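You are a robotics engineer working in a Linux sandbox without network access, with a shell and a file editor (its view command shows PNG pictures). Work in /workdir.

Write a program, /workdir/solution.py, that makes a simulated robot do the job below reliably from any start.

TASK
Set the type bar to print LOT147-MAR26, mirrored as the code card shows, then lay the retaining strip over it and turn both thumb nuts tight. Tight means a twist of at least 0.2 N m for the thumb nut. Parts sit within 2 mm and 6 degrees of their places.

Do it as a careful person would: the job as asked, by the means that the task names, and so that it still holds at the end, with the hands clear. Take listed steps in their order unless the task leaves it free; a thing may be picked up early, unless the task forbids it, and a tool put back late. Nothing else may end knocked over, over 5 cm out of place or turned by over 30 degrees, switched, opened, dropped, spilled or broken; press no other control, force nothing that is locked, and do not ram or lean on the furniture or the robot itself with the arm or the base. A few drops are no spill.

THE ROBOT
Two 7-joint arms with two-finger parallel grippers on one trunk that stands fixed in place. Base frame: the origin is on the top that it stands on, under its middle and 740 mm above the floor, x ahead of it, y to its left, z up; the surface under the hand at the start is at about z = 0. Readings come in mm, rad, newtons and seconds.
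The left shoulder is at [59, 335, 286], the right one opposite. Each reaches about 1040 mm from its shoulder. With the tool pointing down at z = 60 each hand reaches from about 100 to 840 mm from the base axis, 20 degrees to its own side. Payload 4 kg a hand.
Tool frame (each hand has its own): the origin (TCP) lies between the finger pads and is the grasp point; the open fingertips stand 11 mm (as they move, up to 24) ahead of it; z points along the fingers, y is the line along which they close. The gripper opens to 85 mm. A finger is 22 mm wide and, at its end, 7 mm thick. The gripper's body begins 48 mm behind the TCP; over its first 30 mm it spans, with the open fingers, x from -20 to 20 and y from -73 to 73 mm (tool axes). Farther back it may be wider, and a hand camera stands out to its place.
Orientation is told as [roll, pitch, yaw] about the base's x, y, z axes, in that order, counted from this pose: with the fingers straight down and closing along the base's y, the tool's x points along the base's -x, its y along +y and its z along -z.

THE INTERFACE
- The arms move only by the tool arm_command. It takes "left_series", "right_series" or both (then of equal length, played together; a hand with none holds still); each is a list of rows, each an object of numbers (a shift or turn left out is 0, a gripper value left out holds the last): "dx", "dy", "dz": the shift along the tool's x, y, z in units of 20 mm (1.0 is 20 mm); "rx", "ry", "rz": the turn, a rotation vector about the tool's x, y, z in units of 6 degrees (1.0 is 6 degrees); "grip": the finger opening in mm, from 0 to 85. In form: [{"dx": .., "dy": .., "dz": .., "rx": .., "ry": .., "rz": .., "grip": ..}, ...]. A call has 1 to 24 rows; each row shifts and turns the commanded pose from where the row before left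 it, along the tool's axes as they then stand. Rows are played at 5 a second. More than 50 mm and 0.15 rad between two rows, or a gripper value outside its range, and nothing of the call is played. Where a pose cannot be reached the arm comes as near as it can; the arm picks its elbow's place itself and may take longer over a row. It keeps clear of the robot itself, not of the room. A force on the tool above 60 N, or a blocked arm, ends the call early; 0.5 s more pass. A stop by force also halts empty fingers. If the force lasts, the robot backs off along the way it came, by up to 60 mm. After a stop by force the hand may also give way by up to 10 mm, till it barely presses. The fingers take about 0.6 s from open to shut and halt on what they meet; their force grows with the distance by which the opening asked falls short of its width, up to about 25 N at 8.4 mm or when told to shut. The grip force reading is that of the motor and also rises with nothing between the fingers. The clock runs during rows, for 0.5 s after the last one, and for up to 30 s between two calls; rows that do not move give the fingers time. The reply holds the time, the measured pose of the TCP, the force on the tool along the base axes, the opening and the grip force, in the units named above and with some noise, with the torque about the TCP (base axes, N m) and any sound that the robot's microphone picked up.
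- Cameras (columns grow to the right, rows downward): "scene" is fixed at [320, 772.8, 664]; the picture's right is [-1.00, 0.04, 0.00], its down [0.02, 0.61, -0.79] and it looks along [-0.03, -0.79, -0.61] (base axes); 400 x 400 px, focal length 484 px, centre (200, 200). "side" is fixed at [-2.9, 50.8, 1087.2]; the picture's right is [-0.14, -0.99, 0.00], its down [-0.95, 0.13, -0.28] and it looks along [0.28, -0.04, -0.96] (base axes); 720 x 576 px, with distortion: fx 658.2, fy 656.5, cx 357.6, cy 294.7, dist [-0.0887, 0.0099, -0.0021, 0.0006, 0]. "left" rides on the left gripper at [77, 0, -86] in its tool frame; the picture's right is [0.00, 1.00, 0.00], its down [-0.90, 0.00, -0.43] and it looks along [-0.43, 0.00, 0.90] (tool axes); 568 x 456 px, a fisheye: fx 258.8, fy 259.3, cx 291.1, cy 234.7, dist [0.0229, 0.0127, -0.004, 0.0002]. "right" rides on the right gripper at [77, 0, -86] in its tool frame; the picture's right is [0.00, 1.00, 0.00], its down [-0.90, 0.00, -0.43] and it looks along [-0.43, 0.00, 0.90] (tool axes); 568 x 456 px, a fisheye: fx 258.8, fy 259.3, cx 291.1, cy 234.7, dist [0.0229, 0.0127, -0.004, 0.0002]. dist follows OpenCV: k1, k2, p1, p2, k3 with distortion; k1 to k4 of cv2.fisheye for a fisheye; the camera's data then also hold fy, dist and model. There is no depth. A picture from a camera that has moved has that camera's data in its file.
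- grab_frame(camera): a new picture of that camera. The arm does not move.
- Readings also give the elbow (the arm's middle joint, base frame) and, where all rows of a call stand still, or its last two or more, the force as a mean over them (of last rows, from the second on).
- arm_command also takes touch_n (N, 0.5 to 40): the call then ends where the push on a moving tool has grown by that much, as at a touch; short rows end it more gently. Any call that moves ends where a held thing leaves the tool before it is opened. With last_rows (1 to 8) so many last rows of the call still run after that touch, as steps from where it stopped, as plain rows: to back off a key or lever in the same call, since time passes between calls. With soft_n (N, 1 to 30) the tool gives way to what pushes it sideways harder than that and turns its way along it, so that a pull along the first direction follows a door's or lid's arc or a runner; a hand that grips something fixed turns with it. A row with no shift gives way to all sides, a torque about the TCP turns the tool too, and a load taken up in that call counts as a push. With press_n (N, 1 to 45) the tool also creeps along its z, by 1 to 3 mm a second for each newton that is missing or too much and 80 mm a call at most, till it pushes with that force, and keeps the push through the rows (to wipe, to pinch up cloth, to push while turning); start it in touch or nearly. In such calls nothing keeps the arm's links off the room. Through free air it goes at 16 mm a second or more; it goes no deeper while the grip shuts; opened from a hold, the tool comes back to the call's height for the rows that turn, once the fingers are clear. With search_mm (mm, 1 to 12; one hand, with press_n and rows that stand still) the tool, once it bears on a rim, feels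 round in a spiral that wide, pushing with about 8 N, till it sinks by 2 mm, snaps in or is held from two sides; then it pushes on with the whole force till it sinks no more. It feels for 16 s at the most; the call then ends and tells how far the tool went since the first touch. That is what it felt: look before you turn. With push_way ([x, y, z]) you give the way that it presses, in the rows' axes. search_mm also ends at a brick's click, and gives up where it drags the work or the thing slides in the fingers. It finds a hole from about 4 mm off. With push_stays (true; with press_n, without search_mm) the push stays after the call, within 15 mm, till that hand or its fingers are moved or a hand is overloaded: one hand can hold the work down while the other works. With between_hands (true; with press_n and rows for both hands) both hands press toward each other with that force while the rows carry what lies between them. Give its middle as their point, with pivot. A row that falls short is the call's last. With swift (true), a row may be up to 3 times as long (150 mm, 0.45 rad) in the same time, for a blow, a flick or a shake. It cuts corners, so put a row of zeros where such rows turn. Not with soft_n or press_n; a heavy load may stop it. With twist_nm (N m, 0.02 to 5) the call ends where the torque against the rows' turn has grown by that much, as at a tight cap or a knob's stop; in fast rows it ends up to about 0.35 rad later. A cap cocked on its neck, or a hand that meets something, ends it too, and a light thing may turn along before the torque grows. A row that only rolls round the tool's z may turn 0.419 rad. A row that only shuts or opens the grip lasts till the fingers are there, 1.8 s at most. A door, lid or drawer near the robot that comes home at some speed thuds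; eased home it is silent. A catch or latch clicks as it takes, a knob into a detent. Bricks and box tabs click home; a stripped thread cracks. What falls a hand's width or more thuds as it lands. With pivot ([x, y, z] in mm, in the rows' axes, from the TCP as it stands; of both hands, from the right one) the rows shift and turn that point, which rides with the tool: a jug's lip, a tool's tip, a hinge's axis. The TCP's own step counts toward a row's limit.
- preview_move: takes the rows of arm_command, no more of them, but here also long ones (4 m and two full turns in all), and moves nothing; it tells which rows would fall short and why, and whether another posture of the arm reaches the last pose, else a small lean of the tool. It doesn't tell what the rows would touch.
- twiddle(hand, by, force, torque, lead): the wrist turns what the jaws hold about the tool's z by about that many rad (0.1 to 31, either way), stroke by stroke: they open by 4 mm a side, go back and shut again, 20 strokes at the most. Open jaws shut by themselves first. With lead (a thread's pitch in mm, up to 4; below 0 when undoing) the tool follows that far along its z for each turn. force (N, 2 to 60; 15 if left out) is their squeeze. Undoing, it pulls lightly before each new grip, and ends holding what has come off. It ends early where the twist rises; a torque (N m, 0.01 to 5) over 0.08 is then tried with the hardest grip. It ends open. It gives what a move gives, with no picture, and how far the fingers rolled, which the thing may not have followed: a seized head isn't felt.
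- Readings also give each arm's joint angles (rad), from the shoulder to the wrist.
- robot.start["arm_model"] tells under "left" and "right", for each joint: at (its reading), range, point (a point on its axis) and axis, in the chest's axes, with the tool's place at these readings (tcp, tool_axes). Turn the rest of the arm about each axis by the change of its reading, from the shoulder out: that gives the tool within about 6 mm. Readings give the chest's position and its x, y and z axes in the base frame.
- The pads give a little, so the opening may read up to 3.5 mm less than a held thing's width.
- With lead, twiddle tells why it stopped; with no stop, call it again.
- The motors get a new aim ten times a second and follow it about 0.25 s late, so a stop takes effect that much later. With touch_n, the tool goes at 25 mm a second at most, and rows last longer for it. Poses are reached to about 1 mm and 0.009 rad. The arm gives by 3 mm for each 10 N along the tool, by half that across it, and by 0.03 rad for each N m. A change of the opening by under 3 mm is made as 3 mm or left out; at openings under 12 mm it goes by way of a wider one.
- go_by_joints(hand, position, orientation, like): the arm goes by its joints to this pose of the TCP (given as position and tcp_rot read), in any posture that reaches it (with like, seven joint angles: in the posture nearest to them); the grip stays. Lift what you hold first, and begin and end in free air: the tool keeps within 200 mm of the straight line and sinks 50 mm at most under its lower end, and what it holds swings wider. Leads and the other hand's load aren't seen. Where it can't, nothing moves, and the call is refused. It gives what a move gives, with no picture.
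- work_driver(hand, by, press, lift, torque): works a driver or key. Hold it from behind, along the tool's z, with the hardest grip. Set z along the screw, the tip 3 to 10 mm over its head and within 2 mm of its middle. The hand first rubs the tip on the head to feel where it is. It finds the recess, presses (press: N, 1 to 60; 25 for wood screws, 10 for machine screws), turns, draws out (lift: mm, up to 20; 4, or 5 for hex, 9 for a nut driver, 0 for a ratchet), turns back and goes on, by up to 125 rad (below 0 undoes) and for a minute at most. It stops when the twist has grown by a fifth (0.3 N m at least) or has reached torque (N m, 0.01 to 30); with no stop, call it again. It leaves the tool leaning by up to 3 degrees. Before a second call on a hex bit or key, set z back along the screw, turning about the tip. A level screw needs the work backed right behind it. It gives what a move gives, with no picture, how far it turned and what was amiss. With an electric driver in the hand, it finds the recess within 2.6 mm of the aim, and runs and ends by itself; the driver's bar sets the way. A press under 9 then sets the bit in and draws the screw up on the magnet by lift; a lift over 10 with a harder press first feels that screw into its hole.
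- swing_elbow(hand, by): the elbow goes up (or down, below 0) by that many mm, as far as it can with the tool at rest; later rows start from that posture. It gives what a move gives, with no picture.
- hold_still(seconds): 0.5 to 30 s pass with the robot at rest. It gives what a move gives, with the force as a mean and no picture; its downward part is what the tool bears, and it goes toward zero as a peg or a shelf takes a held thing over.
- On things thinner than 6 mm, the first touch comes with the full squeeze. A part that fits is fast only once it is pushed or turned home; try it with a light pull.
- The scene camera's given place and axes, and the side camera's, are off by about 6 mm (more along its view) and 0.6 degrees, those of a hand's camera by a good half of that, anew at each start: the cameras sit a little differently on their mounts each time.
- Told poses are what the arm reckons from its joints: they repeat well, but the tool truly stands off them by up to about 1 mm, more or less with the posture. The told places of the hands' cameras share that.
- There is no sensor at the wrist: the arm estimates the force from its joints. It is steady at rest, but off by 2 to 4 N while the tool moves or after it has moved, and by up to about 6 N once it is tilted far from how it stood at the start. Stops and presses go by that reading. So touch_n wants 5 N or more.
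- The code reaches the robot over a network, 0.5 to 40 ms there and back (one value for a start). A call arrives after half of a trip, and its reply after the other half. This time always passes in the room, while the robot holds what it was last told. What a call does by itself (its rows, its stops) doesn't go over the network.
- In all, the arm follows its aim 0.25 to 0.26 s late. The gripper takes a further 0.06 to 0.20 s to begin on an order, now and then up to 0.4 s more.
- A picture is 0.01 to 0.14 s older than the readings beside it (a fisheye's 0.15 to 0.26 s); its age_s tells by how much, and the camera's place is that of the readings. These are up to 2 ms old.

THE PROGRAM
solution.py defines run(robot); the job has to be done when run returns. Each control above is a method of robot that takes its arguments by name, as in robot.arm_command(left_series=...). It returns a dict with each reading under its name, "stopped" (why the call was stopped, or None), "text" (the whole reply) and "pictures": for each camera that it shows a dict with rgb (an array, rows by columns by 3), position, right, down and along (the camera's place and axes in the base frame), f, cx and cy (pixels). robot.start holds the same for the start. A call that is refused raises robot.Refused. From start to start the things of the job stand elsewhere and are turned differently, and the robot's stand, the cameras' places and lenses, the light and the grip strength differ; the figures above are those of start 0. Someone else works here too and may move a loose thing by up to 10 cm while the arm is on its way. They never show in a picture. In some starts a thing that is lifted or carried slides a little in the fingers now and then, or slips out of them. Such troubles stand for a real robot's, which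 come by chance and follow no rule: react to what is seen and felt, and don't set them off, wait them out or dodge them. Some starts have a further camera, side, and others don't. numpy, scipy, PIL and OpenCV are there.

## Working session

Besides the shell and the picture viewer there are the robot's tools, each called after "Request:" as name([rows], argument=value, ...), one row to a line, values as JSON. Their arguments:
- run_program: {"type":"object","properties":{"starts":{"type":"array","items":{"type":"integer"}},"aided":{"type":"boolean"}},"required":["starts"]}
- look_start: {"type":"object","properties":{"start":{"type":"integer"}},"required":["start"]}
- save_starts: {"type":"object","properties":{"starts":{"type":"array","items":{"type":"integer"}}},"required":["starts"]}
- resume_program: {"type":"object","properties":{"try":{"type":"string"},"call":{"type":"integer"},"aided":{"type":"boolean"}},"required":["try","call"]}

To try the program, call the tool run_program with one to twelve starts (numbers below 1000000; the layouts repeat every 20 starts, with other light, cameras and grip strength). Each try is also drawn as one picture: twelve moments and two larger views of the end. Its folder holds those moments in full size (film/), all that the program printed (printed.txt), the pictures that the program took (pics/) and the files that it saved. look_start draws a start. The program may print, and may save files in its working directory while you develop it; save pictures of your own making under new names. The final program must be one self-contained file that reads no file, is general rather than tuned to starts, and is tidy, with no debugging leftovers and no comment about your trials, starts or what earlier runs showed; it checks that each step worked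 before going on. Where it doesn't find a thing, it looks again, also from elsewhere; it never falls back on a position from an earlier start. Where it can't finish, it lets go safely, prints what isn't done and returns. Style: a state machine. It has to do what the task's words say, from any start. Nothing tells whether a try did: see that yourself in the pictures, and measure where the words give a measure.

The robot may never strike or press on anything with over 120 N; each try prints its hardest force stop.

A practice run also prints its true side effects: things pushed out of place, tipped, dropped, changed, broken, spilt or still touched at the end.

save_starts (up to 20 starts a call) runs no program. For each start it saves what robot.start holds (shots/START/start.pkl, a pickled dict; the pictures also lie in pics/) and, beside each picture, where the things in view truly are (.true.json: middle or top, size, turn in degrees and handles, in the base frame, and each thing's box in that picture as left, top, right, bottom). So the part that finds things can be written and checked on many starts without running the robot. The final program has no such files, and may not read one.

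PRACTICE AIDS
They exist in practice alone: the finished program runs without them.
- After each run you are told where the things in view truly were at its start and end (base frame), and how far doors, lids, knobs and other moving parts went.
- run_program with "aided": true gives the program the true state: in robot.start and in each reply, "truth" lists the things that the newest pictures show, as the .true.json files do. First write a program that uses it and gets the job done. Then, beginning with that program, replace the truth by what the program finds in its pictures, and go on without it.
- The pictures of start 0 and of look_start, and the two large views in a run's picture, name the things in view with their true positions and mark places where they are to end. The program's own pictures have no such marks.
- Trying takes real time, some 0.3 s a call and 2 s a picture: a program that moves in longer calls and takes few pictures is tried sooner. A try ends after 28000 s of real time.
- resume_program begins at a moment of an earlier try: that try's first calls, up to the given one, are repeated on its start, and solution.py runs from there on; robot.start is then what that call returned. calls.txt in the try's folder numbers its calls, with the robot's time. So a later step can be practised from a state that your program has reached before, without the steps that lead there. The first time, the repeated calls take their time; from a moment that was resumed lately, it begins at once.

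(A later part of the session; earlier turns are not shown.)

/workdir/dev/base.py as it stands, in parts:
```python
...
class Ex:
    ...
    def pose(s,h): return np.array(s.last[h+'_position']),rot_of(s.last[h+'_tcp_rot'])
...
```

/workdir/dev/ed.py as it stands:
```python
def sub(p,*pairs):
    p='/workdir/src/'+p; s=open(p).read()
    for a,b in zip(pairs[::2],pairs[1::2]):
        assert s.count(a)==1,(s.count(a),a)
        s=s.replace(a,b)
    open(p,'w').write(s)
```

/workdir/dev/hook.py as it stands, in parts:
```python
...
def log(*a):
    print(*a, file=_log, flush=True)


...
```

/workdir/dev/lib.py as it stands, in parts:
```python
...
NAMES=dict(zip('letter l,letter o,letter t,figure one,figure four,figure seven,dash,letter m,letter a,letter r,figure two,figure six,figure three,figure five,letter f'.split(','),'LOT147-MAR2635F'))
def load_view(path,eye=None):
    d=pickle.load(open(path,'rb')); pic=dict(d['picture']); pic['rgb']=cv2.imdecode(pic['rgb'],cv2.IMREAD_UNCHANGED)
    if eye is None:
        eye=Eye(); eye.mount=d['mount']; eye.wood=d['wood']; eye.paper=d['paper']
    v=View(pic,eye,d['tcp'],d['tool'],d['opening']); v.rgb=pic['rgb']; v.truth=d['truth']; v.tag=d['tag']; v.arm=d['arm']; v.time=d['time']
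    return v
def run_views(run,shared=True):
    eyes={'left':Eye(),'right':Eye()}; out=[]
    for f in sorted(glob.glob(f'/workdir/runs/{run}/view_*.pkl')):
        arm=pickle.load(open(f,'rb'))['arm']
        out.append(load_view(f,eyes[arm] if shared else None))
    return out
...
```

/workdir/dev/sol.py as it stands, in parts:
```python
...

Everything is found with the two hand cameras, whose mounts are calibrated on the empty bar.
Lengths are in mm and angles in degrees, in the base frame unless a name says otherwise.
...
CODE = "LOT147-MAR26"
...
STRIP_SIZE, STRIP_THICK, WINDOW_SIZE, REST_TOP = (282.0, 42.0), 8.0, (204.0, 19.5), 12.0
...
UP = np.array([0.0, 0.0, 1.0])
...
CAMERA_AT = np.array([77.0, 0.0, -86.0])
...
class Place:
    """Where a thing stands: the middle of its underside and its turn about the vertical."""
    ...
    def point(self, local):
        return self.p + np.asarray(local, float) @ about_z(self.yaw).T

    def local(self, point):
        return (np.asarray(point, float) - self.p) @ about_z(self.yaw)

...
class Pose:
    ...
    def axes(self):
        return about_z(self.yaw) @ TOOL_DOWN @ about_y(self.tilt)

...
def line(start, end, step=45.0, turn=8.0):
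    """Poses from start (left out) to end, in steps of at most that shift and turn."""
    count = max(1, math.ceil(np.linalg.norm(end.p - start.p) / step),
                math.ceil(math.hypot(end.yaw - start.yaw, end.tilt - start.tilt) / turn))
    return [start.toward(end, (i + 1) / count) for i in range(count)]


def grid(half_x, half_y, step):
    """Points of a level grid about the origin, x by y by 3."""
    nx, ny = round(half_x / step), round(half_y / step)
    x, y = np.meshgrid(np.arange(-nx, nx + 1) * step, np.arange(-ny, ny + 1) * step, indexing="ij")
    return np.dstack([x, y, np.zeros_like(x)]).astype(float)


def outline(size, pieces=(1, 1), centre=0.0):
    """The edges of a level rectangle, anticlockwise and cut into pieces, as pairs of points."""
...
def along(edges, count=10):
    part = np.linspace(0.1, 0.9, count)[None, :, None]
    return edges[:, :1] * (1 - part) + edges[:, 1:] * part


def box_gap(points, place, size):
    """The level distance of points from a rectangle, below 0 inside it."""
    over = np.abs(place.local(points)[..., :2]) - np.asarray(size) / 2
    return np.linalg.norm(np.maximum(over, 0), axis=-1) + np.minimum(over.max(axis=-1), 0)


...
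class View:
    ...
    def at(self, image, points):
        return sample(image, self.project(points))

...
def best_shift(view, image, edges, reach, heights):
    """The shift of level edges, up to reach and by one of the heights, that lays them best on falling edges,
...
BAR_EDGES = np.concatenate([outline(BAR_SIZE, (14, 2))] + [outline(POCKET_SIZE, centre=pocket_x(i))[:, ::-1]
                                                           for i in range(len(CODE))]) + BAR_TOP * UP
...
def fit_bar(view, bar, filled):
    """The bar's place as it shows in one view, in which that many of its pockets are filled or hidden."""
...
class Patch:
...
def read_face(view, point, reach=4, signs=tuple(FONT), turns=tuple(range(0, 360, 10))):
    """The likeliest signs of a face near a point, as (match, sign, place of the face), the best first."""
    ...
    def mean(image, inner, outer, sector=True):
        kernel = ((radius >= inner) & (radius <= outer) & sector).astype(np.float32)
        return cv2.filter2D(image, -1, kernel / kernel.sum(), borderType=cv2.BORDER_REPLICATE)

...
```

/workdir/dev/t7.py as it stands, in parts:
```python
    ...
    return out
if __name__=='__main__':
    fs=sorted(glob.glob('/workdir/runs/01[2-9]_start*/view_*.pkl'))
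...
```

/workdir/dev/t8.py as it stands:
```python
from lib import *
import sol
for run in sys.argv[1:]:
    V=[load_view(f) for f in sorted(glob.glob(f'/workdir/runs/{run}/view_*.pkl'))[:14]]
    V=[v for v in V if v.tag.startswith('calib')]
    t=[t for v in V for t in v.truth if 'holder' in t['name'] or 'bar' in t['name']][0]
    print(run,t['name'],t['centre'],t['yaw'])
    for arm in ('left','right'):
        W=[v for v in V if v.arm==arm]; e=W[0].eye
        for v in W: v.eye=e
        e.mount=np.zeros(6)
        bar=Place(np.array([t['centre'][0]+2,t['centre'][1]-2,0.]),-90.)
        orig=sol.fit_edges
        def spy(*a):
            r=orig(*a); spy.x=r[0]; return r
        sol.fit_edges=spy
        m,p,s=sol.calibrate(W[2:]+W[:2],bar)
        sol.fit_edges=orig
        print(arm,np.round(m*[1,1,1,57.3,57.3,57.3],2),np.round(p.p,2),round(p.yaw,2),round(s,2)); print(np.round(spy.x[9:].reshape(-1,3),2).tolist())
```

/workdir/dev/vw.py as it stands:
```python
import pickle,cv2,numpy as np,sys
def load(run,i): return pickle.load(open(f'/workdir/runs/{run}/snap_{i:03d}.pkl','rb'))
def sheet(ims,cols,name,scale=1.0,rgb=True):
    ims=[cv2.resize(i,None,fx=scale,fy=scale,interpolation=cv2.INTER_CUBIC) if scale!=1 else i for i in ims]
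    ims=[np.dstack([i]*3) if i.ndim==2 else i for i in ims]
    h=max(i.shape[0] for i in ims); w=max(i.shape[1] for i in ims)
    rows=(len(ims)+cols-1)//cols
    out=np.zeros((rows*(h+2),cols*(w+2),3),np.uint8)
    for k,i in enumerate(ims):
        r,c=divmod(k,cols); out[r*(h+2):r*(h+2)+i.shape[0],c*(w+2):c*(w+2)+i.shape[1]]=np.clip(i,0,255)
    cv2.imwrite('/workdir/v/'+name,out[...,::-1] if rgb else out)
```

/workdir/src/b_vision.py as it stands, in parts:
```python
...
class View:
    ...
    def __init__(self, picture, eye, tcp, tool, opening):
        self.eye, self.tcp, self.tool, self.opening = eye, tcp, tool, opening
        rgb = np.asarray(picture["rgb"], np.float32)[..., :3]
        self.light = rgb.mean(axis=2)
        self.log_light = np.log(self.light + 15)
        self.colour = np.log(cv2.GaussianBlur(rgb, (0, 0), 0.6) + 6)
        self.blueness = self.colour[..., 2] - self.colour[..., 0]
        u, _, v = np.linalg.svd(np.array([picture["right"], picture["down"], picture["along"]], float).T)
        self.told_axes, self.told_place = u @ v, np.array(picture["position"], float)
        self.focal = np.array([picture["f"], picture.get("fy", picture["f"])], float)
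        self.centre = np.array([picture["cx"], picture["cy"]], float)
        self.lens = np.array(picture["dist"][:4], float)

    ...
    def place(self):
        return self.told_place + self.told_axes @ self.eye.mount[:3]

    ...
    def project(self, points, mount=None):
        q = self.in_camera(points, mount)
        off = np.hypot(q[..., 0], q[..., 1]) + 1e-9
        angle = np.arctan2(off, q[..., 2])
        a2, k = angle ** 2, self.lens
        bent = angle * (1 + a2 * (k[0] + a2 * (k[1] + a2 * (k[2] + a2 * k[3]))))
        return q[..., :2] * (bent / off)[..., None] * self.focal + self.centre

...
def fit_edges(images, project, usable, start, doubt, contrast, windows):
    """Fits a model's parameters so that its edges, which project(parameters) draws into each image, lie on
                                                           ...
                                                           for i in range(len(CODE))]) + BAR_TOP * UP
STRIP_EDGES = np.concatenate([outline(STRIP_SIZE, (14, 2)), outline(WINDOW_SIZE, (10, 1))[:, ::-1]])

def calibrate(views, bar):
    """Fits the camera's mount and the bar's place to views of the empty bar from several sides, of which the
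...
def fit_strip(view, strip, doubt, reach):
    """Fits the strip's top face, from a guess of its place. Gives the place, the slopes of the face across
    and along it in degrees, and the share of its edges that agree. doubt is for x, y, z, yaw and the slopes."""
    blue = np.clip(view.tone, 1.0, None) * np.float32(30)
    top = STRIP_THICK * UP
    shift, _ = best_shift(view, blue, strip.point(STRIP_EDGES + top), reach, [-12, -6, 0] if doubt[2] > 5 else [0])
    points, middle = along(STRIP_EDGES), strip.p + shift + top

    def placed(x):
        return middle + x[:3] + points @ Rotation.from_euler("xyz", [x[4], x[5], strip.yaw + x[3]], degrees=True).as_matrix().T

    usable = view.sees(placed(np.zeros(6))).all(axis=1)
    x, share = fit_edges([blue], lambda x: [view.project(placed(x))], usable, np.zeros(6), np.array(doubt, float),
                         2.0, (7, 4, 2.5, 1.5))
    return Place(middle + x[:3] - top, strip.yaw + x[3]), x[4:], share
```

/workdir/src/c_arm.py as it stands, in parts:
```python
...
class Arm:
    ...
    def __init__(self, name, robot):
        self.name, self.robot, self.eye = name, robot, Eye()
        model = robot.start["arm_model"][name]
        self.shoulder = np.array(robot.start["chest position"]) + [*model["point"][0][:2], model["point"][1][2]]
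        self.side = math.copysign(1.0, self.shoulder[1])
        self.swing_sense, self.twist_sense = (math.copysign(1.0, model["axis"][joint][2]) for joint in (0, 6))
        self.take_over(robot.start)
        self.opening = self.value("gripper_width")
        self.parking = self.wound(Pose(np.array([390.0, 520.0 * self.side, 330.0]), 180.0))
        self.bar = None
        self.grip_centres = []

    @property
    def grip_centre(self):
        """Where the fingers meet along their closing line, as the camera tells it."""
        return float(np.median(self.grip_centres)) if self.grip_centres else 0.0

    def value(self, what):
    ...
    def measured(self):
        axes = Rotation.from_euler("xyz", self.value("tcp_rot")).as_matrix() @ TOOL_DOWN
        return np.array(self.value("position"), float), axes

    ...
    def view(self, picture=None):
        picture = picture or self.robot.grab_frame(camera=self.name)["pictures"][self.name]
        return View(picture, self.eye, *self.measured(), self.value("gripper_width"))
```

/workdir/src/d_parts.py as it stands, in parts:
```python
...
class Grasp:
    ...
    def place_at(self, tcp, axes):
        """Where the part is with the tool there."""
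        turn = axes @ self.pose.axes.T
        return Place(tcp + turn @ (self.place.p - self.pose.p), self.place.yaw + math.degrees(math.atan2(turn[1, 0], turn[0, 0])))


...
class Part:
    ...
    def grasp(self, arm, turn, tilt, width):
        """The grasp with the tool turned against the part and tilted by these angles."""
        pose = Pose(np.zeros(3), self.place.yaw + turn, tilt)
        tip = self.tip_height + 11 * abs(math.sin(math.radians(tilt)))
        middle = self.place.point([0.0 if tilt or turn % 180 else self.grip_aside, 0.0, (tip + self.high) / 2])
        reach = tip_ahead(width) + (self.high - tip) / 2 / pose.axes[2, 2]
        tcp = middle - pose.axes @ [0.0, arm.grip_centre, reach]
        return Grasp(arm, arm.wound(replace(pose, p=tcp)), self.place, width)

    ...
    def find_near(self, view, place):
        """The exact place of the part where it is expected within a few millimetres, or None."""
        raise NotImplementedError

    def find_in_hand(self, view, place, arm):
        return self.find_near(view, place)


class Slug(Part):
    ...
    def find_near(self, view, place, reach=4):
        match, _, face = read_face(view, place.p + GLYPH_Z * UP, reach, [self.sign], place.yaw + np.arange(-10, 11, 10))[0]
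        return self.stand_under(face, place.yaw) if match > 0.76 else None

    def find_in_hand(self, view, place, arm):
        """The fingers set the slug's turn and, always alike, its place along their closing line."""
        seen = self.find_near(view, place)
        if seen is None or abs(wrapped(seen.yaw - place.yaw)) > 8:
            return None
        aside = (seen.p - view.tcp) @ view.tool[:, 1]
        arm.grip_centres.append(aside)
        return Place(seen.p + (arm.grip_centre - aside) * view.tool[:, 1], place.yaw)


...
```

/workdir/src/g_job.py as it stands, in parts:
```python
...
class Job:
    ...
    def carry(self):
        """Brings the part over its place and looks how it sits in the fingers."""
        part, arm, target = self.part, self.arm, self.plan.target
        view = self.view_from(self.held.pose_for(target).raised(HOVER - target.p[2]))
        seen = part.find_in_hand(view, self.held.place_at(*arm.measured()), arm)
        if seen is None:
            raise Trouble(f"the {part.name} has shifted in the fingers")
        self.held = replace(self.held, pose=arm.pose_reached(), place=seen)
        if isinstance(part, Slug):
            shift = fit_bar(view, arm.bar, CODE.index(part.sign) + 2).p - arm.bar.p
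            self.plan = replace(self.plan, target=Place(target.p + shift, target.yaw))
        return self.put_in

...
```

```bash
cd /workdir/dev; python - <<'E'
s=open('t8.py').read()
s=s.replace("t=[t for v in V for t in v.truth if 'holder' in t['name'] or 'bar' in t['name']][0]","t=dict([t for v in V for t in v.truth if 'rest' in t['name']][0]); t['centre']=[t['centre'][0]-180,t['centre'][1]]")
open('t8.py','w').write(s)
E
python t8.py 014_start41 014_start42 014_start43 014_start48
```

```text
014_start41 strip rest [265.0, -100.0] -90.0
left [ 3.03  3.71 -0.79 -0.02 -0.07 -0.42] [265.36 -99.49   0.  ] -90.11 0.96
[[-0.1, -0.09, 0.02], [0.0, 0.09, 0.05], [-0.0, 0.01, -0.06], [0.1, -0.01, -0.0]]
right [ 1.36  1.1   1.8   0.42 -0.03  0.13] [265.55 -99.55   0.  ] -90.25 0.95
[[0.13, 0.12, 0.12], [-0.13, 0.0, 0.17], [-0.07, -0.07, -0.29], [0.07, -0.06, -0.0]]
014_start42 strip rest [265.0, -50.0] -90.0
left [ 1.12  0.02 -5.8  -0.18  0.13  0.06] [264.41 -50.42   0.  ] -89.99 0.94
[[-0.03, 0.04, 0.12], [0.04, -0.01, -0.22], [0.02, -0.01, 0.07], [-0.03, -0.02, 0.03]]
right [-1.6   0.04 -7.2   0.1   0.24  0.17] [264.8  -50.27   0.  ] -90.0 0.97
[[-0.01, -0.02, 0.13], [0.01, 0.0, 0.16], [0.01, -0.03, -0.05], [-0.01, 0.04, -0.24]]
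014_start43 strip rest [215.0, -50.0] -90.0
left [ 1.16 -0.34 -1.16 -0.23  0.26 -0.21] [216.59 -49.22   0.  ] -90.08 0.96
[[-0.11, -0.11, -0.17], [0.0, 0.11, 0.12], [-0.0, 0.08, 0.03], [0.11, -0.08, 0.02]]
right [ 0.22 -3.61 -8.43  0.15  0.06 -0.01] [215.84 -49.64   0.  ] -90.0 0.97
[[-0.15, -0.12, 0.15], [0.13, -0.02, -0.08], [0.07, 0.08, 0.05], [-0.05, 0.05, -0.13]]
014_start48 strip rest [265.0, -100.0] -90.0
left [-0.96  1.77  2.08  0.31 -0.23  0.34] [ 263.99 -100.23    0.  ] -89.95 0.96
[[0.01, 0.01, 0.14], [-0.0, -0.01, -0.04], [0.0, -0.08, -0.05], [-0.01, 0.07, -0.05]]
right [1.97 4.36 2.62 0.09 0.19 0.14] [ 264.05 -100.16    0.  ] -89.98 0.96
[[-0.04, 0.0, 0.21], [0.02, -0.02, -0.04], [0.01, 0.15, -0.08], [0.01, -0.13, -0.09]]
```

```bash
cd /workdir/dev; cat > t9.py <<'E'
from lib import *
import re,ast
for run in sys.argv[1:]:
    L=[l for l in open(f'/workdir/runs/{run}/log.txt') if 'calibrate' in l][0]
    bars={a:Place(np.array(ast.literal_eval(b.split('@')[0])),float(b.split('@')[1])) for a,m,b in ast.literal_eval(L[L.index('[('):])}
    print(run,{a:np.round(b.p[:2],2) for a,b in bars.items()})
    for f in sorted(glob.glob(f'/workdir/runs/{run}/view_*.pkl')):
        v=load_view(f)
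        if not v.tag.startswith('carry:slug'): continue
        sign=v.tag[-1]; k=CODE.index(sign); bar=bars[v.arm]
        t=[t for t in v.truth if NAMES.get(t['name'].replace(' slug',''))==sign][0]
        _,_,face=read_face(v,np.r_[t['centre'][:2],v.tcp[2]-6.2],5,[sign],(-100,-90,-80))[0]
        E=np.concatenate([BAR_EDGES[:-4 * len(CODE)], BAR_EDGES[len(BAR_EDGES) - 4 * max(0, len(CODE) - k-2):]])
        sh,_=best_shift(v,v.light,bar.point(E),5,[0])
        fb=fit_bar(v,bar,k+2); fb2=fit_bar(v,Place(bar.p+[sh[0],0,0],bar.yaw),k+2)
        yaw=math.degrees(math.atan2(-v.tool[0,1],v.tool[1,1]))
        print(sign,v.arm[0],round(yaw),'tcp',np.round(v.tcp[:2],1),'true',t['centre'][:2],'seen',np.round(face.p[:2],1),'aside %.2f'%((face.p-v.tcp)@v.tool[:,1]),'shift',sh[:2],'bar',np.round(fb.p[:2],1),np.round(fb2.p[:2],1),round(fb2.yaw,2),'tilt',np.round(v.tool[:2,2]*57.3,2))
E
python t9.py 014_start43 014_start48
```

```text
014_start43 {'left': array([216.59, -49.22]), 'right': array([215.84, -49.64])}
L l 90 tcp [ 216.3 -139.6] true [216.0, -142.0] seen [ 217.3 -141.3] aside -0.95 shift [0. 0.] bar [216.7 -49.2] [216.7 -49.2] -90.01 tilt [ 0.23 -0.  ]
O l 90 tcp [ 216.3 -123.3] true [216.0, -127.0] seen [ 217.7 -127.4] aside -1.42 shift [0. 0.] bar [216.6 -49.3] [216.6 -49.3] -90.05 tilt [-0.    0.23]
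T l 90 tcp [ 215.  -105.9] true [215.0, -109.0] seen [ 216.3 -108.8] aside -1.35 shift [0. 0.] bar [216.5 -49.3] [216.5 -49.3] -90.05 tilt [-0.11  0.  ]
1 l 90 tcp [214.4 -88.7] true [214.0, -92.0] seen [215.8 -91.1] aside -1.41 shift [0. 0.] bar [216.7 -49.3] [216.7 -49.3] -90.05 tilt [0.23 0.11]
4 r -90 tcp [215.6 -72.3] true [216.0, -75.0] seen [216.5 -74.4] aside 0.90 shift [0. 0.] bar [216.3 -49.7] [216.3 -49.7] -90.0 tilt [0. 0.]
7 l 90 tcp [215.2 -54.9] true [215.0, -58.0] seen [216.6 -58.5] aside -1.44 shift [0. 0.] bar [216.7 -49.3] [216.7 -49.3] -90.1 tilt [ 0.   -0.17]
- l 90 tcp [215.4 -37.3] true [215.0, -41.0] seen [216.6 -40.7] aside -1.18 shift [0. 0.] bar [216.8 -49.1] [216.8 -49.1] -90.1 tilt [-0.17 -0.11]
M l 90 tcp [215.1 -21. ] true [215.0, -25.0] seen [216.5 -24.3] aside -1.38 shift [1. 4.] bar [217.3 -49.3] [217.3 -49.3] -90.13 tilt [0. 0.]
A l 90 tcp [215.2  -3.8] true [215.0, -7.0] seen [216.6  -6.9] aside -1.43 shift [0. 1.] bar [216.5 -49.5] [216.5 -49.5] -90.09 tilt [-0.11 -0.  ]
R l -90 tcp [218.9  13.8] true [219.0, 11.0] seen [220.1  12.1] aside 1.23 shift [0. 0.] bar [216.3 -49.3] [216.3 -49.3] -90.08 tilt [0. 0.]
2 l -90 tcp [218.4  30.3] true [218.0, 27.0] seen [219.6  28.4] aside 1.27 shift [0. 0.] bar [216.4 -49.5] [216.4 -49.5] -90.1 tilt [-0.17  0.12]
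6 l 90 tcp [215.5  47.3] true [215.0, 45.0] seen [216.7  45.7] aside -1.15 shift [ 0. -4.] bar [216.4 -49.2] [216.4 -49.2] -90.11 tilt [ 0.  -0.4]
014_start48 {'left': array([ 263.99, -100.23]), 'right': array([ 264.05, -100.16])}
L r -90 tcp [ 263.8 -190.8] true [264.0, -194.0] seen [ 262.8 -193.5] aside -0.99 shift [0. 0.] bar [ 263.8 -100.2] [ 263.8 -100.2] -89.99 tilt [0.11 0.  ]
O r -90 tcp [ 265.2 -173.7] true [266.0, -176.0] seen [ 264.3 -176.1] aside -0.88 shift [0. 0.] bar [ 263.8 -100.2] [ 263.8 -100.2] -89.99 tilt [0.11 0.29]
T l 90 tcp [ 263.8 -157. ] true [264.0, -161.0] seen [ 263.  -162.4] aside 0.84 shift [0. 0.] bar [ 264.  -100.2] [ 264.  -100.2] -89.96 tilt [-0.12  0.11]
1 l 90 tcp [ 265.1 -140.4] true [265.0, -144.0] seen [ 263.8 -144.6] aside 1.32 shift [0. 0.] bar [ 263.8 -100.1] [ 263.8 -100.1] -89.93 tilt [0.06 0.  ]
4 r -90 tcp [ 264.8 -122.3] true [265.0, -125.0] seen [ 264. -125.] aside -0.78 shift [0. 0.] bar [ 264.  -100.1] [ 264.  -100.1] -89.98 tilt [-0.11 -0.23]
7 l 90 tcp [ 264.9 -105.9] true [265.0, -109.0] seen [ 263.6 -109.6] aside 1.31 shift [0. 0.] bar [ 263.8 -100. ] [ 263.8 -100. ] -89.93 tilt [0. 0.]
- l 90 tcp [265.1 -88.8] true [265.0, -91.0] seen [264.1 -91.9] aside 0.96 shift [0. 0.] bar [ 264.  -100.4] [ 264.  -100.4] -89.96 tilt [-0.11 -0.  ]
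M l 90 tcp [265.5 -71.6] true [266.0, -74.0] seen [264.2 -74.6] aside 1.29 shift [ 0. -5.] bar [ 263.8 -100.2] [ 263.8 -100.2] -89.96 tilt [-0.11 -0.06]
A l 90 tcp [265.3 -54.6] true [265.0, -57.0] seen [264.6 -58.1] aside 0.67 shift [ 0. -5.] bar [ 264.  -100.1] [ 264.  -100.1] -89.96 tilt [-0.   -0.23]
R r -90 tcp [265.2 -38. ] true [265.0, -40.0] seen [264.1 -40.1] aside -1.08 shift [0. 0.] bar [ 263.8 -100.2] [ 263.8 -100.2] -89.96 tilt [-0.29 -0.  ]
2 r -90 tcp [264.6 -21.2] true [265.0, -24.0] seen [263.9 -23.8] aside -0.73 shift [0. 0.] bar [ 264.  -100.4] [ 264.  -100.4] -89.97 tilt [0.11 0.  ]
6 l 90 tcp [265.4  -3.7] true [266.0, -6.0] seen [264.3  -7.5] aside 1.13 shift [ 0. -5.] bar [ 264.2 -100.2] [ 264.2 -100.2] -89.95 tilt [-0.11 -0.29]
```

```bash
cd /workdir/dev; cat > t10.py <<'E'
from lib import *
for run in sys.argv[1:]:
    print(run)
    rows={'left':[],'right':[]}
    for f in sorted(glob.glob(f'/workdir/runs/{run}/view_*.pkl')):
        v=load_view(f)
        rows[v.arm].append((v.tool,v.told_place-v.tcp,v.told_axes,v.tag))
    for a,R in rows.items():
        rel=np.array([d@T for T,d,_,_ in R]); print(a,len(R),'rel mean',np.round(rel.mean(0),2),'sd',np.round(rel.std(0),2))
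        A=np.concatenate([np.c_[T,np.eye(3)[:,:2]] for T,_,_,_ in R]); b=np.concatenate([d for _,d,_,_ in R])
        x=np.linalg.lstsq(A,b,rcond=None)[0]; print('  fit',np.round(x,2),'res',np.round((A@x-b).reshape(-1,3).std(0),2))
        rv=np.array([Rotation.from_matrix((R[0][0].T@R[0][2]).T@(T.T@C)).as_rotvec(degrees=True) for T,_,C,_ in R]); print('  rot sd',np.round(rv.std(0),3))
E
python t10.py 014_start43 014_start48 014_start42 014_start41
```

```text
014_start43
left 66 rel mean [ 76.65  -0.89 -86.02] sd [0.46 0.78 0.16]
  fit [ 7.682e+01  2.000e-02 -8.602e+01  1.180e+00  4.900e-01] res [0.15 0.15 0.16]
  rot sd [0.047 0.06  0.039]
right 21 rel mean [ 76.61   0.63 -86.48] sd [0.38 0.49 0.15]
  fit [ 7.675e+01  6.000e-02 -8.648e+01  8.300e-01 -2.000e-02] res [0.16 0.15 0.15]
  rot sd [0.05  0.05  0.048]
014_start48
left 61 rel mean [ 77.05   0.83 -85.99] sd [0.31 0.51 0.17]
  fit [ 7.682e+01 -2.000e-02 -8.599e+01 -1.000e+00 -2.900e-01] res [0.17 0.15 0.17]
  rot sd [0.038 0.035 0.032]
right 28 rel mean [ 76.89  -0.4  -86.44] sd [0.27 0.54 0.15]
  fit [ 76.82  -0.   -86.44  -0.68   0.13] res [0.16 0.11 0.14]
  rot sd [0.027 0.033 0.033]
014_start42
left 46 rel mean [ 77.32   0.63 -86.01] sd [0.45 0.5  0.16]
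  fit [ 7.675e+01 -4.000e-02 -8.601e+01 -7.900e-01 -7.300e-01] res [0.18 0.14 0.16]
  rot sd [0.058 0.052 0.04 ]
right 28 rel mean [ 76.73  -0.36 -86.47] sd [0.29 0.59 0.13]
  fit [ 7.685e+01  5.000e-02 -8.647e+01 -7.200e-01 -1.900e-01] res [0.18 0.15 0.14]
  rot sd [0.079 0.05  0.046]
014_start41
left 61 rel mean [ 76.4   -0.62 -86.03] sd [0.3 0.4 0.2]
  fit [ 7.680e+01  2.000e-02 -8.603e+01  7.600e-01  4.400e-01] res [0.19 0.15 0.2 ]
  rot sd [0.049 0.047 0.034]
right 68 rel mean [ 76.85   0.4  -86.42] sd [0.22 0.42 0.14]
  fit [ 7.682e+01  2.000e-02 -8.642e+01  5.600e-01 -1.000e-02] res [0.15 0.17 0.14]
  rot sd [0.06  0.056 0.036]
```

```bash
cd /workdir/dev; grep -rl "grab_frame" ../runs/00*/calls.txt | head -2; grep -h "grab_frame" ../runs/014_start43/calls.txt | head -2; python - <<'E'
from ed import sub
sub('b_vision.py','self.told_axes, self.told_place = u @ v, np.array(picture["position"], float)','self.told_axes, self.told_place = u @ v, tcp + tool @ CAMERA_AT')
E
cat > t9.py <<'E'
from lib import *
import re,ast
def recal(run):
    V=run_views(run)
    t=dict([t for v in V for t in v.truth if 'rest' in t['name']][0]); c=[t['centre'][0]-180,t['centre'][1]]
    bars={}
    for arm in ('left','right'):
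        W=[v for v in V if v.arm==arm and v.tag.startswith('calib')][:4]; e=W[0].eye
        d=load_view(sorted(glob.glob(f'/workdir/runs/{run}/view_*.pkl'))[V.index(W[0])]).eye; e.wood,e.paper=d.wood,d.paper
        m,p,s=calibrate(W[2:]+W[:2],Place(np.array([c[0]+2,c[1]-2,0.]),-90.)); e.mount=m; bars[arm]=p
        print(run,arm,np.round(m*[1,1,1,57.3,57.3,57.3],2),np.round(p.p[:2]-c,2),round(p.yaw,2),round(s,2))
    return V,bars
if __name__=='__main__':
  for run in sys.argv[1:]:
    V,bars=recal(run)
    for v in V:
        if not v.tag.startswith('carry:slug'): continue
        sign=v.tag[-1]; k=CODE.index(sign); bar=bars[v.arm]
        t=[t for t in v.truth if NAMES.get(t['name'].replace(' slug',''))==sign][0]
        _,_,face=read_face(v,np.r_[t['centre'][:2],v.tcp[2]-6.2],5,[sign],(-100,-90,-80))[0]
        fb=fit_bar(v,bar,k+2)
        yaw=math.degrees(math.atan2(-v.tool[0,1],v.tool[1,1]))
        print(sign,v.arm[0],round(yaw),'seen-true',np.round(face.p[:2]-t['centre'][:2],1),'aside %.2f'%((face.p-v.tcp)@v.tool[:,1]),'bar',np.round(fb.p[:2]-bar.p[:2],2),round(fb.yaw-bar.yaw,2))
E
python t9.py 014_start43 014_start48 014_start42
```

```text
../runs/003_start0/calls.txt
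../runs/004_start0/calls.txt
5 15.7 s grab_frame
7 18.5 s grab_frame
014_start43 left [ 1.19 -0.12 -1.23 -0.21  0.31 -0.3 ] [0.41 0.21] -89.98 0.96
014_start43 right [ 0.27 -3.2  -8.81  0.16  0.09 -0.08] [-0.05  0.33] -89.92 0.96
L l 90 seen-true [-0.1  0.2] aside 0.40 bar [-0.26  0.03] 0.08
O l 90 seen-true [ 0.3 -0.8] aside 0.02 bar [-0.41 -0.06] 0.04
T l 90 seen-true [ 0.1 -0.2] aside -0.09 bar [-0.31 -0.11] 0.05
1 l 90 seen-true [0.4 0.4] aside -0.04 bar [-0.21 -0.15] 0.04
4 r -90 seen-true [-0.5  0.7] aside -0.14 bar [0.3  0.06] -0.0
7 l 90 seen-true [ 0.4 -0.6] aside -0.18 bar [-0.04  0.13] 0.03
- l 90 seen-true [0.2 0.1] aside 0.15 bar [-0.    0.34] 0.03
M l 90 seen-true [0.1 0.2] aside 0.00 bar [ 0.4  -0.13] -0.02
A l 90 seen-true [ 0.4 -0.6] aside -0.26 bar [0.02 0.  ] -0.01
R l -90 seen-true [-0.   0.3] aside 0.10 bar [-0.17 -0.07] 0.0
2 l -90 seen-true [0.7 0.8] aside 0.35 bar [ 0.19 -0.19] -0.03
6 l 90 seen-true [0.4 0.2] aside 0.12 bar [-0.1 -0. ] -0.03
014_start48 left [-0.92  1.9   2.16  0.32 -0.23  0.36] [0.01 0.02] -89.97 0.96
014_start48 right [2.1  4.7  2.18 0.08 0.15 0.22] [-0.25 -0.34] -90.06 0.96
L r -90 seen-true [-0.3  0.2] aside -0.15 bar [-0.01 -0.03] -0.01
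O r -90 seen-true [-0.9 -0.4] aside -0.14 bar [-0.16 -0.04] -0.01
T l 90 seen-true [-0.1 -1. ] aside -0.10 bar [-0.03  0.23] -0.02
1 l 90 seen-true [-0.1 -0.1] aside 0.23 bar [-0.13  0.13] -0.01
4 r -90 seen-true [-0.5 -0.3] aside -0.29 bar [-0.18 -0.06] 0.0
7 l 90 seen-true [-0.1 -0.5] aside 0.03 bar [0.07 0.05] 0.0
- l 90 seen-true [-0.  -0.7] aside 0.10 bar [-0.14 -0.14] -0.04
M l 90 seen-true [-0.8 -0.6] aside 0.30 bar [-0.2   0.01] -0.03
A l 90 seen-true [ 0.5 -0.6] aside -0.22 bar [-0.13  0.09] -0.01
R r -90 seen-true [-0.1 -0.5] aside -0.27 bar [-0.25 -0.04] 0.02
2 r -90 seen-true [-0.5 -0.1] aside -0.16 bar [-0.31 -0.23] 0.03
6 l 90 seen-true [-0.9 -1.1] aside 0.29 bar [-0.02 -0.  ] -0.0
014_start42 left [ 0.96  0.25 -5.81 -0.16  0.11  0.13] [0.31 0.39] -90.06 0.94
014_start42 right [-1.66  0.45 -7.52  0.1   0.25  0.14] [ 0.5  -0.07] -89.97 0.96
L r -90 seen-true [-0.6  0.2] aside -0.34 bar [-0.37  0.22] -0.01
O r -90 seen-true [-0.2 -0.3] aside 0.08 bar [-0.16  0.07] -0.02
T l 90 seen-true [-0.4 -0.9] aside -0.33 bar [-0.13  0.14] -0.01
1 l 90 seen-true [ 0.7 -0. ] aside -0.49 bar [0.35 0.05] -0.01
4 r -90 seen-true [-0.   0.7] aside -0.23 bar [-0.21  0.35] 0.01
7 l 90 seen-true [-0.2 -0.7] aside -0.32 bar [-0.04 -0.16] -0.03
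- l 90 seen-true [0.3 0.3] aside -0.60 bar [0.31 0.14] -0.04
M l 90 seen-true [ 0.  -0.6] aside -0.17 bar [-0.19  0.09] 0.0
A l 90 seen-true [0.7 0.3] aside -0.72 bar [ 0.12 -0.1 ] 0.01
R r -90 seen-true [0.7 1. ] aside 0.00 bar [-0.14  0.18] -0.04
2 r -90 seen-true [0.5 0.4] aside -0.05 bar [-0.1   0.02] -0.01
6 l 90 seen-true [0.8 0.1] aside -0.43 bar [-0.05  0.  ] -0.03
```

```bash
cd /workdir/dev; python - <<'E'
from ed import sub
sub('b_vision.py','''STRIP_EDGES = np.concatenate([outline(STRIP_SIZE, (14, 2)), outline(WINDOW_SIZE, (10, 1))[:, ::-1]])''','''STRIP_EDGES = np.concatenate([outline(STRIP_SIZE, (12, 6)), outline(WINDOW_SIZE, (6, 4))[:, ::-1]])''',
'''    """Fits the strip's top face, from a guess of its place. Gives the place, the slopes of the face across
    and along it in degrees, and the share of its edges that agree. doubt is for x, y, z, yaw and the slopes."""
    blue = np.clip(view.tone, 1.0, None) * np.float32(30)
    top = STRIP_THICK * UP
    shift, _ = best_shift(view, blue, strip.point(STRIP_EDGES + top), reach, [-12, -6, 0] if doubt[2] > 5 else [0])
    points, middle = along(STRIP_EDGES), strip.p + shift + top
''','''    """Fits the strip's blue outline, from a guess of its place. Gives the place, the slopes across and along
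    it in degrees, and the share of its edges that agree. doubt is for x, y, z, yaw and the slopes."""
    blue = np.clip(view.tone, 1.0, None) * np.float32(30)
    outward = np.cross(STRIP_EDGES[:, 1] - STRIP_EDGES[:, 0], UP)
    wall_shows = ((strip.local(view.place) - STRIP_EDGES[:, 0]) * outward).sum(axis=1) > 0
    edges = STRIP_EDGES + np.where(wall_shows, 0.0, STRIP_THICK)[:, None, None] * UP
    shift, _ = best_shift(view, blue, strip.point(edges), reach, [-12, -6, 0] if doubt[2] > 5 else [0])
    points, middle = along(edges), strip.p + shift
''','''    return Place(middle + x[:3] - top, strip.yaw + x[3]), x[4:], share''','''    return Place(middle + x[:3], strip.yaw + x[3]), x[4:], share''')
sub('c_arm.py','''        self.grip_centres = []

    @property
    def grip_centre(self):
        """Where the fingers meet along their closing line, as the camera tells it."""
        return float(np.median(self.grip_centres)) if self.grip_centres else 0.0
''','')
sub('d_parts.py','''        tcp = middle - pose.axes @ [0.0, arm.grip_centre, reach]
''','''        tcp = middle - reach * pose.axes[:, 2]
''','''    def find_in_hand(self, view, place, arm):
        return self.find_near(view, place)
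''','''    def find_in_hand(self, view, place):
        return self.find_near(view, place)
''','''    def find_in_hand(self, view, place, arm):
        """The fingers set the slug's turn and, always alike, its place along their closing line."""''','''    def find_in_hand(self, view, place):
        """The fingers set the slug's turn and its place along their closing line."""''','''        aside = (seen.p - view.tcp) @ view.tool[:, 1]
        arm.grip_centres.append(aside)
        return Place(seen.p + (arm.grip_centre - aside) * view.tool[:, 1], place.yaw)''','''        return Place(seen.p - (seen.p - view.tcp) @ view.tool[:, 1] * view.tool[:, 1], place.yaw)''')
sub('g_job.py','''self.held.place_at(*arm.measured()), arm)''','''self.held.place_at(*arm.measured()))''')
E
cat > t11.py <<'E'
from t9 import *
rng=np.random.default_rng(0)
for run in sys.argv[1:]:
    V,bars=recal(run)
    for v in V:
        if 'strip' not in v.tag or v.tag.startswith('surv'): continue
        t=[t for t in v.truth if 'retaining' in t['name']][0]
        P=Place(np.array(t['centre'])-[0,0,4.],t['yaw'])
        if v.tag.startswith('carry'): P=Place(np.r_[P.p[:2],v.tcp[2]-24.6],P.yaw)
        R=[]
        for i in range(6):
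            G=Place(P.point([rng.uniform(-8,8),rng.uniform(-3,3),0]),P.yaw+rng.uniform(-1,1))
            f,s,sh=fit_strip(v,G,(3, 3, 0.1, 2, 0.1, 0.1), 9)
            R.append([*P.local(f.p)[:2],f.yaw-P.yaw,sh])
        R=np.array(R); 
        f,s,sh=fit_strip(v,P,(3, 3, 3, 2, 3, 3), 4)
        print(v.tag[:10],round(v.tcp[2]),np.round(R.mean(0),2),np.round(R.std(0),2),'free',np.round(P.local(f.p),1),np.round(s,1),round(sh,2))
E
python t11.py 014_start43 014_start48 014_start42
```

```text
014_start43 left [ 1.19 -0.12 -1.23 -0.21  0.31 -0.3 ] [0.41 0.21] -89.98 0.96
014_start43 right [ 0.27 -3.2  -8.81  0.16  0.09 -0.08] [-0.05  0.33] -89.92 0.96
find_part: 220 [0.25 0.64 0.04 0.77] [0. 0. 0. 0.] free [-2.3  0.7  0.6] [-0.  -2.4] 0.8
find_part: 75 [0.86 0.44 0.04 0.74] [0.01 0.   0.   0.  ] free [0.8 0.5 1.7] [-2.2  0.6] 0.76
carry:reta 90 [1.07 0.45 0.04 0.63] [0.26 0.03 0.02 0.01] free [ 1.2  0.5 -0. ] [ 0.5 -0.5] 0.62
find_part: 220 [ 0.33  0.74 -0.21  0.84] [0.   0.   0.   0.01] free [-1.3  0.7 -0.4] [-0.7 -1.4] 0.79
find_part: 75 [ 1.17  0.78 -0.14  0.81] [0.   0.   0.   0.01] free [1.  0.7 1.7] [-1.4  0.4] 0.88
carry:reta 91 [ 1.81  0.04 -0.24  0.66] [0.01 0.05 0.03 0.04] free [1.6 0.  0.6] [ 1.3 -0.1] 0.75
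check_seat 104 [ 0.48  1.25 -0.17  0.56] [0.9  0.   0.01 0.01] free [-0.5  1.6  1.2] [ 3.8 -0. ] 0.58
014_start48 left [-0.92  1.9   2.16  0.32 -0.23  0.36] [0.01 0.02] -89.97 0.96
014_start48 right [2.1  4.7  2.18 0.08 0.15 0.22] [-0.25 -0.34] -90.06 0.96
find_part: 220 [1.69 0.58 0.06 0.79] [0. 0. 0. 0.] free [-0.3  0.6  2.2] [ 0.3 -2.5] 0.79
find_part: 75 [1.57 0.34 0.02 0.71] [0.   0.01 0.01 0.01] free [1.5 0.4 1.9] [-1.3  0.7] 0.74
carry:reta 91 [ 2.04  0.08 -0.02  0.74] [0.52 0.   0.   0.03] free [ 2.3  0.2 -0.2] [ 3.  -0.1] 0.79
find_part: 220 [1.03 1.35 0.34 0.82] [0.01 0.   0.   0.  ] free [-1.7  1.3 -0.2] [-0.  -2.4] 0.88
find_part: 74 [1.21 0.48 0.31 0.73] [0. 0. 0. 0.] free [1.  0.3 1.6] [-2.4  0.3] 0.95
carry:reta 90 [ 0.82  0.51 -0.07  0.75] [0.01 0.02 0.01 0.01] free [0.7 0.6 0.2] [ 3.1 -0.4] 0.75
find_part: 220 [0.51 0.98 0.27 0.82] [0.01 0.   0.   0.  ] free [-1.2  1.  -0.5] [ 0.5 -1.4] 0.82
find_part: 75 [0.82 0.15 0.24 0.73] [0.   0.   0.01 0.  ] free [0.6 0.  1.9] [-1.7  0.5] 0.86
carry:reta 90 [ 0.64 -0.07  0.19  0.56] [0.   0.   0.   0.02] free [ 0.7 -0.  -0.9] [ 2.3 -0.1] 0.71
find_part: 220 [1.02 0.47 0.2  0.8 ] [0. 0. 0. 0.] free [-1.5  0.4 -0.3] [-0.8 -2.2] 0.82
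find_part: 75 [ 1.22 -0.11  0.2   0.72] [0.   0.   0.01 0.02] free [ 0.9 -0.3  2.1] [-2.2  0.3] 0.88
carry:reta 90 [ 0.4  -0.25  0.29  0.62] [0. 0. 0. 0.] free [ 0.4 -0.1 -0.7] [ 2.1 -0.4] 0.71
find_part: 220 [1.27 0.83 0.04 0.86] [0.01 0.   0.   0.  ] free [-0.6  0.7 -0.5] [-1.  -1.7] 0.79
find_part: 75 [1.42 0.14 0.06 0.72] [0.   0.01 0.01 0.01] free [ 1.2 -0.   2. ] [-1.9  0.4] 0.9
carry:reta 90 [1.46 0.19 0.08 0.67] [0.62 0.01 0.01 0.05] free [ 2.   0.3 -0.1] [ 2.3 -0.4] 0.79
find_part: 220 [0.83 0.68 0.23 0.81] [0.01 0.   0.   0.01] free [ 0.4  0.7 -0.9] [ 0.6 -0.4] 0.84
find_part: 75 [ 1.39 -0.22  0.23  0.75] [0.   0.01 0.01 0.02] free [ 1.1 -0.3  2.1] [-1.8  0.5] 0.86
carry:reta 91 [0.92 0.48 0.13 0.72] [0.54 0.   0.   0.02] free [ 0.7  0.6 -0.4] [2.1 0. ] 0.75
check_seat 104 [0.54 0.41 0.18 0.58] [0. 0. 0. 0.] free [0.1 0.5 1.9] [1.4 0.3] 0.71
014_start42 left [ 0.96  0.25 -5.81 -0.16  0.11  0.13] [0.31 0.39] -90.06 0.94
014_start42 right [-1.66  0.45 -7.52  0.1   0.25  0.14] [ 0.5  -0.07] -89.97 0.96
find_part: 220 [ 0.76  0.49 -0.06  0.73] [0.02 0.   0.   0.  ] free [ 1.7  0.6 -1.4] [1.  1.2] 0.82
find_part: 75 [-0.18  0.46 -0.05  0.72] [0. 0. 0. 0.] free [1.2 0.5 0.7] [-0.7  1.8] 0.78
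carry:reta 91 [ 0.62  0.32 -0.34  0.68] [0.45 0.03 0.02 0.04] free [ 1.   0.5 -0.4] [ 2.2 -0.5] 0.68
check_seat 104 [-0.32  1.24 -0.35  0.59] [0. 0. 0. 0.] free [0.7 1.5 0.9] [2.6 1.5] 0.63
```

```bash
cd /workdir/dev; cat > t12.py <<'E'
from t9 import *
V,bars=recal('014_start48')
ims=[]
for n in (65,66):
    v=V[n]
    t=[t for t in v.truth if 'retaining' in t['name']][0]
    P=Place(np.array(t['centre'])-[0,0,4.],t['yaw'])
    if v.tag.startswith('carry'): P=Place(np.r_[P.p[:2],v.tcp[2]-24.6],P.yaw)
    for cx in (112,-112):
        g=grid(36,27,0.1)+[cx,0,8]
        for kind in range(2):
            im=v.at(v.rgb,P.point(g)).copy() if kind==0 else cv2.cvtColor(np.clip(v.at(v.tone,P.point(g))*50,0,255).astype(np.uint8),cv2.COLOR_GRAY2RGB)
            for size in (STRIP_SIZE,WINDOW_SIZE):
                im[np.abs(box_gap(g,Place(np.zeros(3)),size))<0.08]=(255,0,0)
            ims.append(cv2.resize(im,None,fx=0.6,fy=0.6,interpolation=cv2.INTER_AREA))
sheet(ims,4,'a.png')
E
python t12.py
```

```text
014_start48 left [-0.92  1.9   2.16  0.32 -0.23  0.36] [0.01 0.02] -89.97 0.96
014_start48 right [2.1  4.7  2.18 0.08 0.15 0.22] [-0.25 -0.34] -90.06 0.96
```

View /workdir/v/a.png

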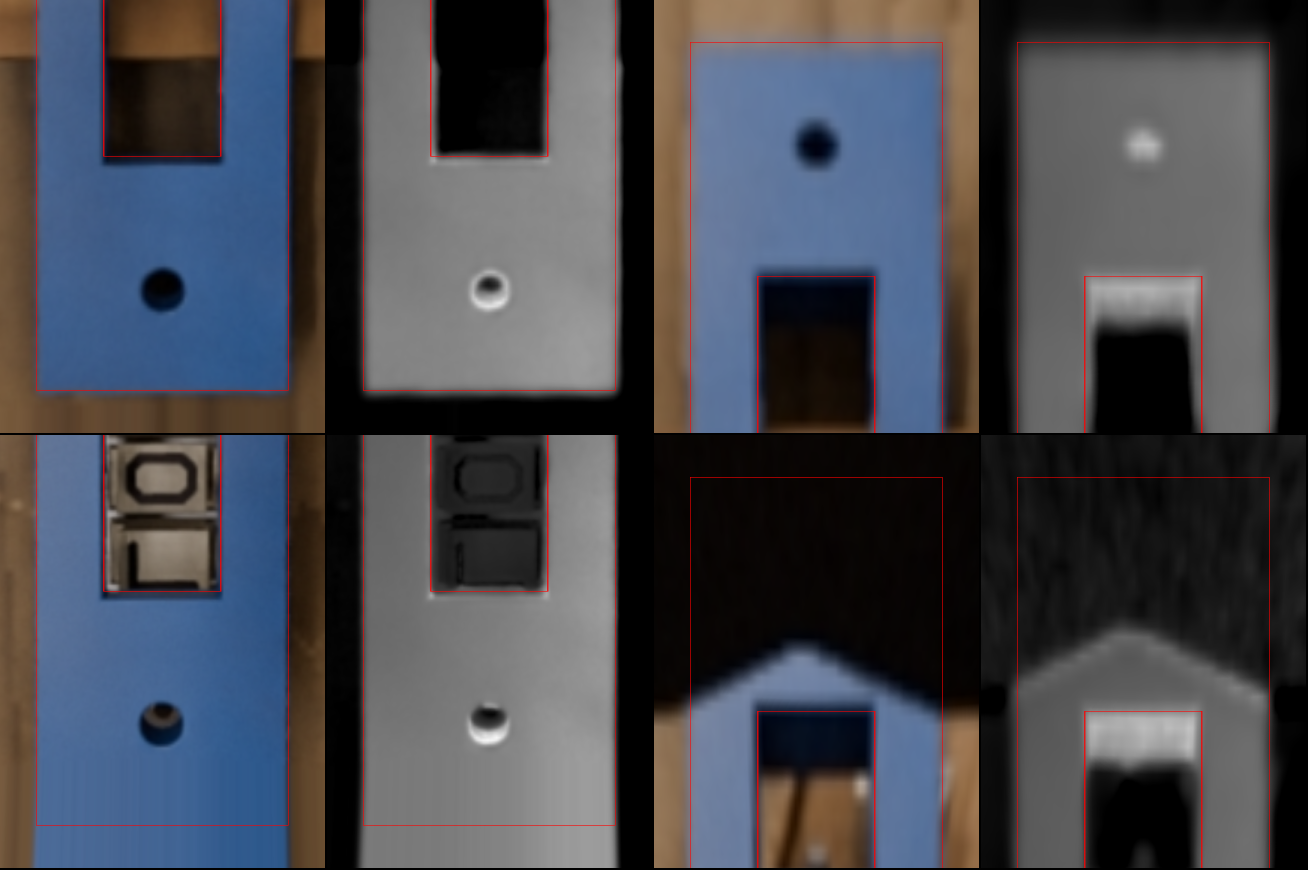

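```bash
cd /workdir/dev; python - <<'E'
from ed import sub
sub('b_vision.py','''        rgb = np.asarray(picture["rgb"], np.float32)[..., :3]
        self.light = rgb.mean(axis=2)''','''        rgb = np.asarray(picture["rgb"], np.float32)[..., :3]
        self.light, self.red, self.blue = rgb.mean(axis=2), rgb[..., 0], rgb[..., 2]''',
'''    """Fits the strip's blue outline, from a guess of its place. Gives the place, the slopes across and along
    it in degrees, and the share of its edges that agree. doubt is for x, y, z, yaw and the slopes."""
    blue = np.clip(view.tone, 1.0, None) * np.float32(30)
    outward = np.cross(STRIP_EDGES[:, 1] - STRIP_EDGES[:, 0], UP)
    wall_shows = ((strip.local(view.place) - STRIP_EDGES[:, 0]) * outward).sum(axis=1) > 0
    edges = STRIP_EDGES + np.where(wall_shows, 0.0, STRIP_THICK)[:, None, None] * UP
    shift, _ = best_shift(view, blue, strip.point(edges), reach, [-12, -6, 0] if doubt[2] > 5 else [0])
    points, middle = along(edges), strip.p + shift
''','''    """Fits the strip's top face, from a guess of its place. Gives the place, the slopes across and along it
    in degrees, and the share of its edges that agree. doubt is for x, y, z, yaw and the slopes."""
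    blue = view.blue - np.float32(math.exp(view.eye.wood)) * view.red
    shift, _ = best_shift(view, blue, strip.point(STRIP_EDGES), reach, [-12, -6, 0] if doubt[2] > 5 else [0])
    points, middle = along(STRIP_EDGES), strip.p + shift
''','''outline(WINDOW_SIZE, (6, 4))[:, ::-1]])''','''outline(WINDOW_SIZE, (6, 4))[:, ::-1]]) + STRIP_THICK * UP''')
E
cat > t12.py <<'E'
from t9 import *
for run in sys.argv[1:]:
  V,bars=recal(run)
  for v in V:
    if not v.tag.startswith('find_part:ret') or v.tcp[2]>100: continue
    t=[t for t in v.truth if 'retaining' in t['name']][0]
    P=Place(np.array(t['centre'])-[0,0,4.],t['yaw'])
    blue = v.blue - np.float32(math.exp(v.eye.wood)) * v.red
    def pts(x):
        E=np.concatenate([outline(x[3:5], (12, 6)), outline(x[5:7], (6, 4))[:, ::-1]]) + 8 * UP
        return Place(P.point([x[0],x[1],0]),P.yaw+x[2]).point(along(E))
    x0=np.array([0,0,0,282,42,205,19.5])
    x,sh=fit_edges([blue],lambda x:[v.project(pts(x))],np.ones(56,bool),x0,np.array([2,2,1,2,2,2,2.]),2,(4,2.5,1.5))
    print(np.round(x,2),round(sh,2))
E
python t12.py 014_start43 014_start48 014_start42
```

```text
014_start43 left [ 1.19 -0.12 -1.23 -0.21  0.31 -0.3 ] [0.41 0.21] -89.98 0.96
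014_start43 right [ 0.27 -3.2  -8.81  0.16  0.09 -0.08] [-0.05  0.33] -89.92 0.96
[-1.6000e-01  1.5000e-01  7.0000e-02  2.8223e+02  4.2040e+01  2.0577e+02
  1.9370e+01] 0.98
[-2.9000e-01  4.9000e-01 -1.4000e-01  2.8282e+02  4.2090e+01  2.0670e+02
  1.9450e+01] 1.0
014_start48 left [-0.92  1.9   2.16  0.32 -0.23  0.36] [0.01 0.02] -89.97 0.96
014_start48 right [2.1  4.7  2.18 0.08 0.15 0.22] [-0.25 -0.34] -90.06 0.96
[4.7000e-01 6.0000e-02 4.0000e-02 2.8202e+02 4.2060e+01 2.0571e+02
 1.9400e+01] 1.0
[2.1000e-01 1.9000e-01 3.2000e-01 2.8201e+02 4.2070e+01 2.0542e+02
 1.9550e+01] 1.0
[-1.3000e-01 -1.2000e-01  2.6000e-01  2.8173e+02  4.2050e+01  2.0554e+02
  1.9530e+01] 1.0
[ 1.0000e-01 -3.9000e-01  2.3000e-01  2.8179e+02  4.2150e+01  2.0623e+02
  1.9580e+01] 1.0
[ 5.5000e-01 -1.4000e-01  8.0000e-02  2.8189e+02  4.2080e+01  2.0559e+02
  1.9550e+01] 1.0
[ 2.600e-01 -4.600e-01  2.300e-01  2.821e+02  4.212e+01  2.058e+02
  1.956e+01] 1.0
014_start42 left [ 0.96  0.25 -5.81 -0.16  0.11  0.13] [0.31 0.39] -90.06 0.94
014_start42 right [-1.66  0.45 -7.52  0.1   0.25  0.14] [ 0.5  -0.07] -89.97 0.96
[-6.5000e-01  3.0000e-01 -4.0000e-02  2.8310e+02  4.2130e+01  2.0615e+02
  1.9330e+01] 1.0
```

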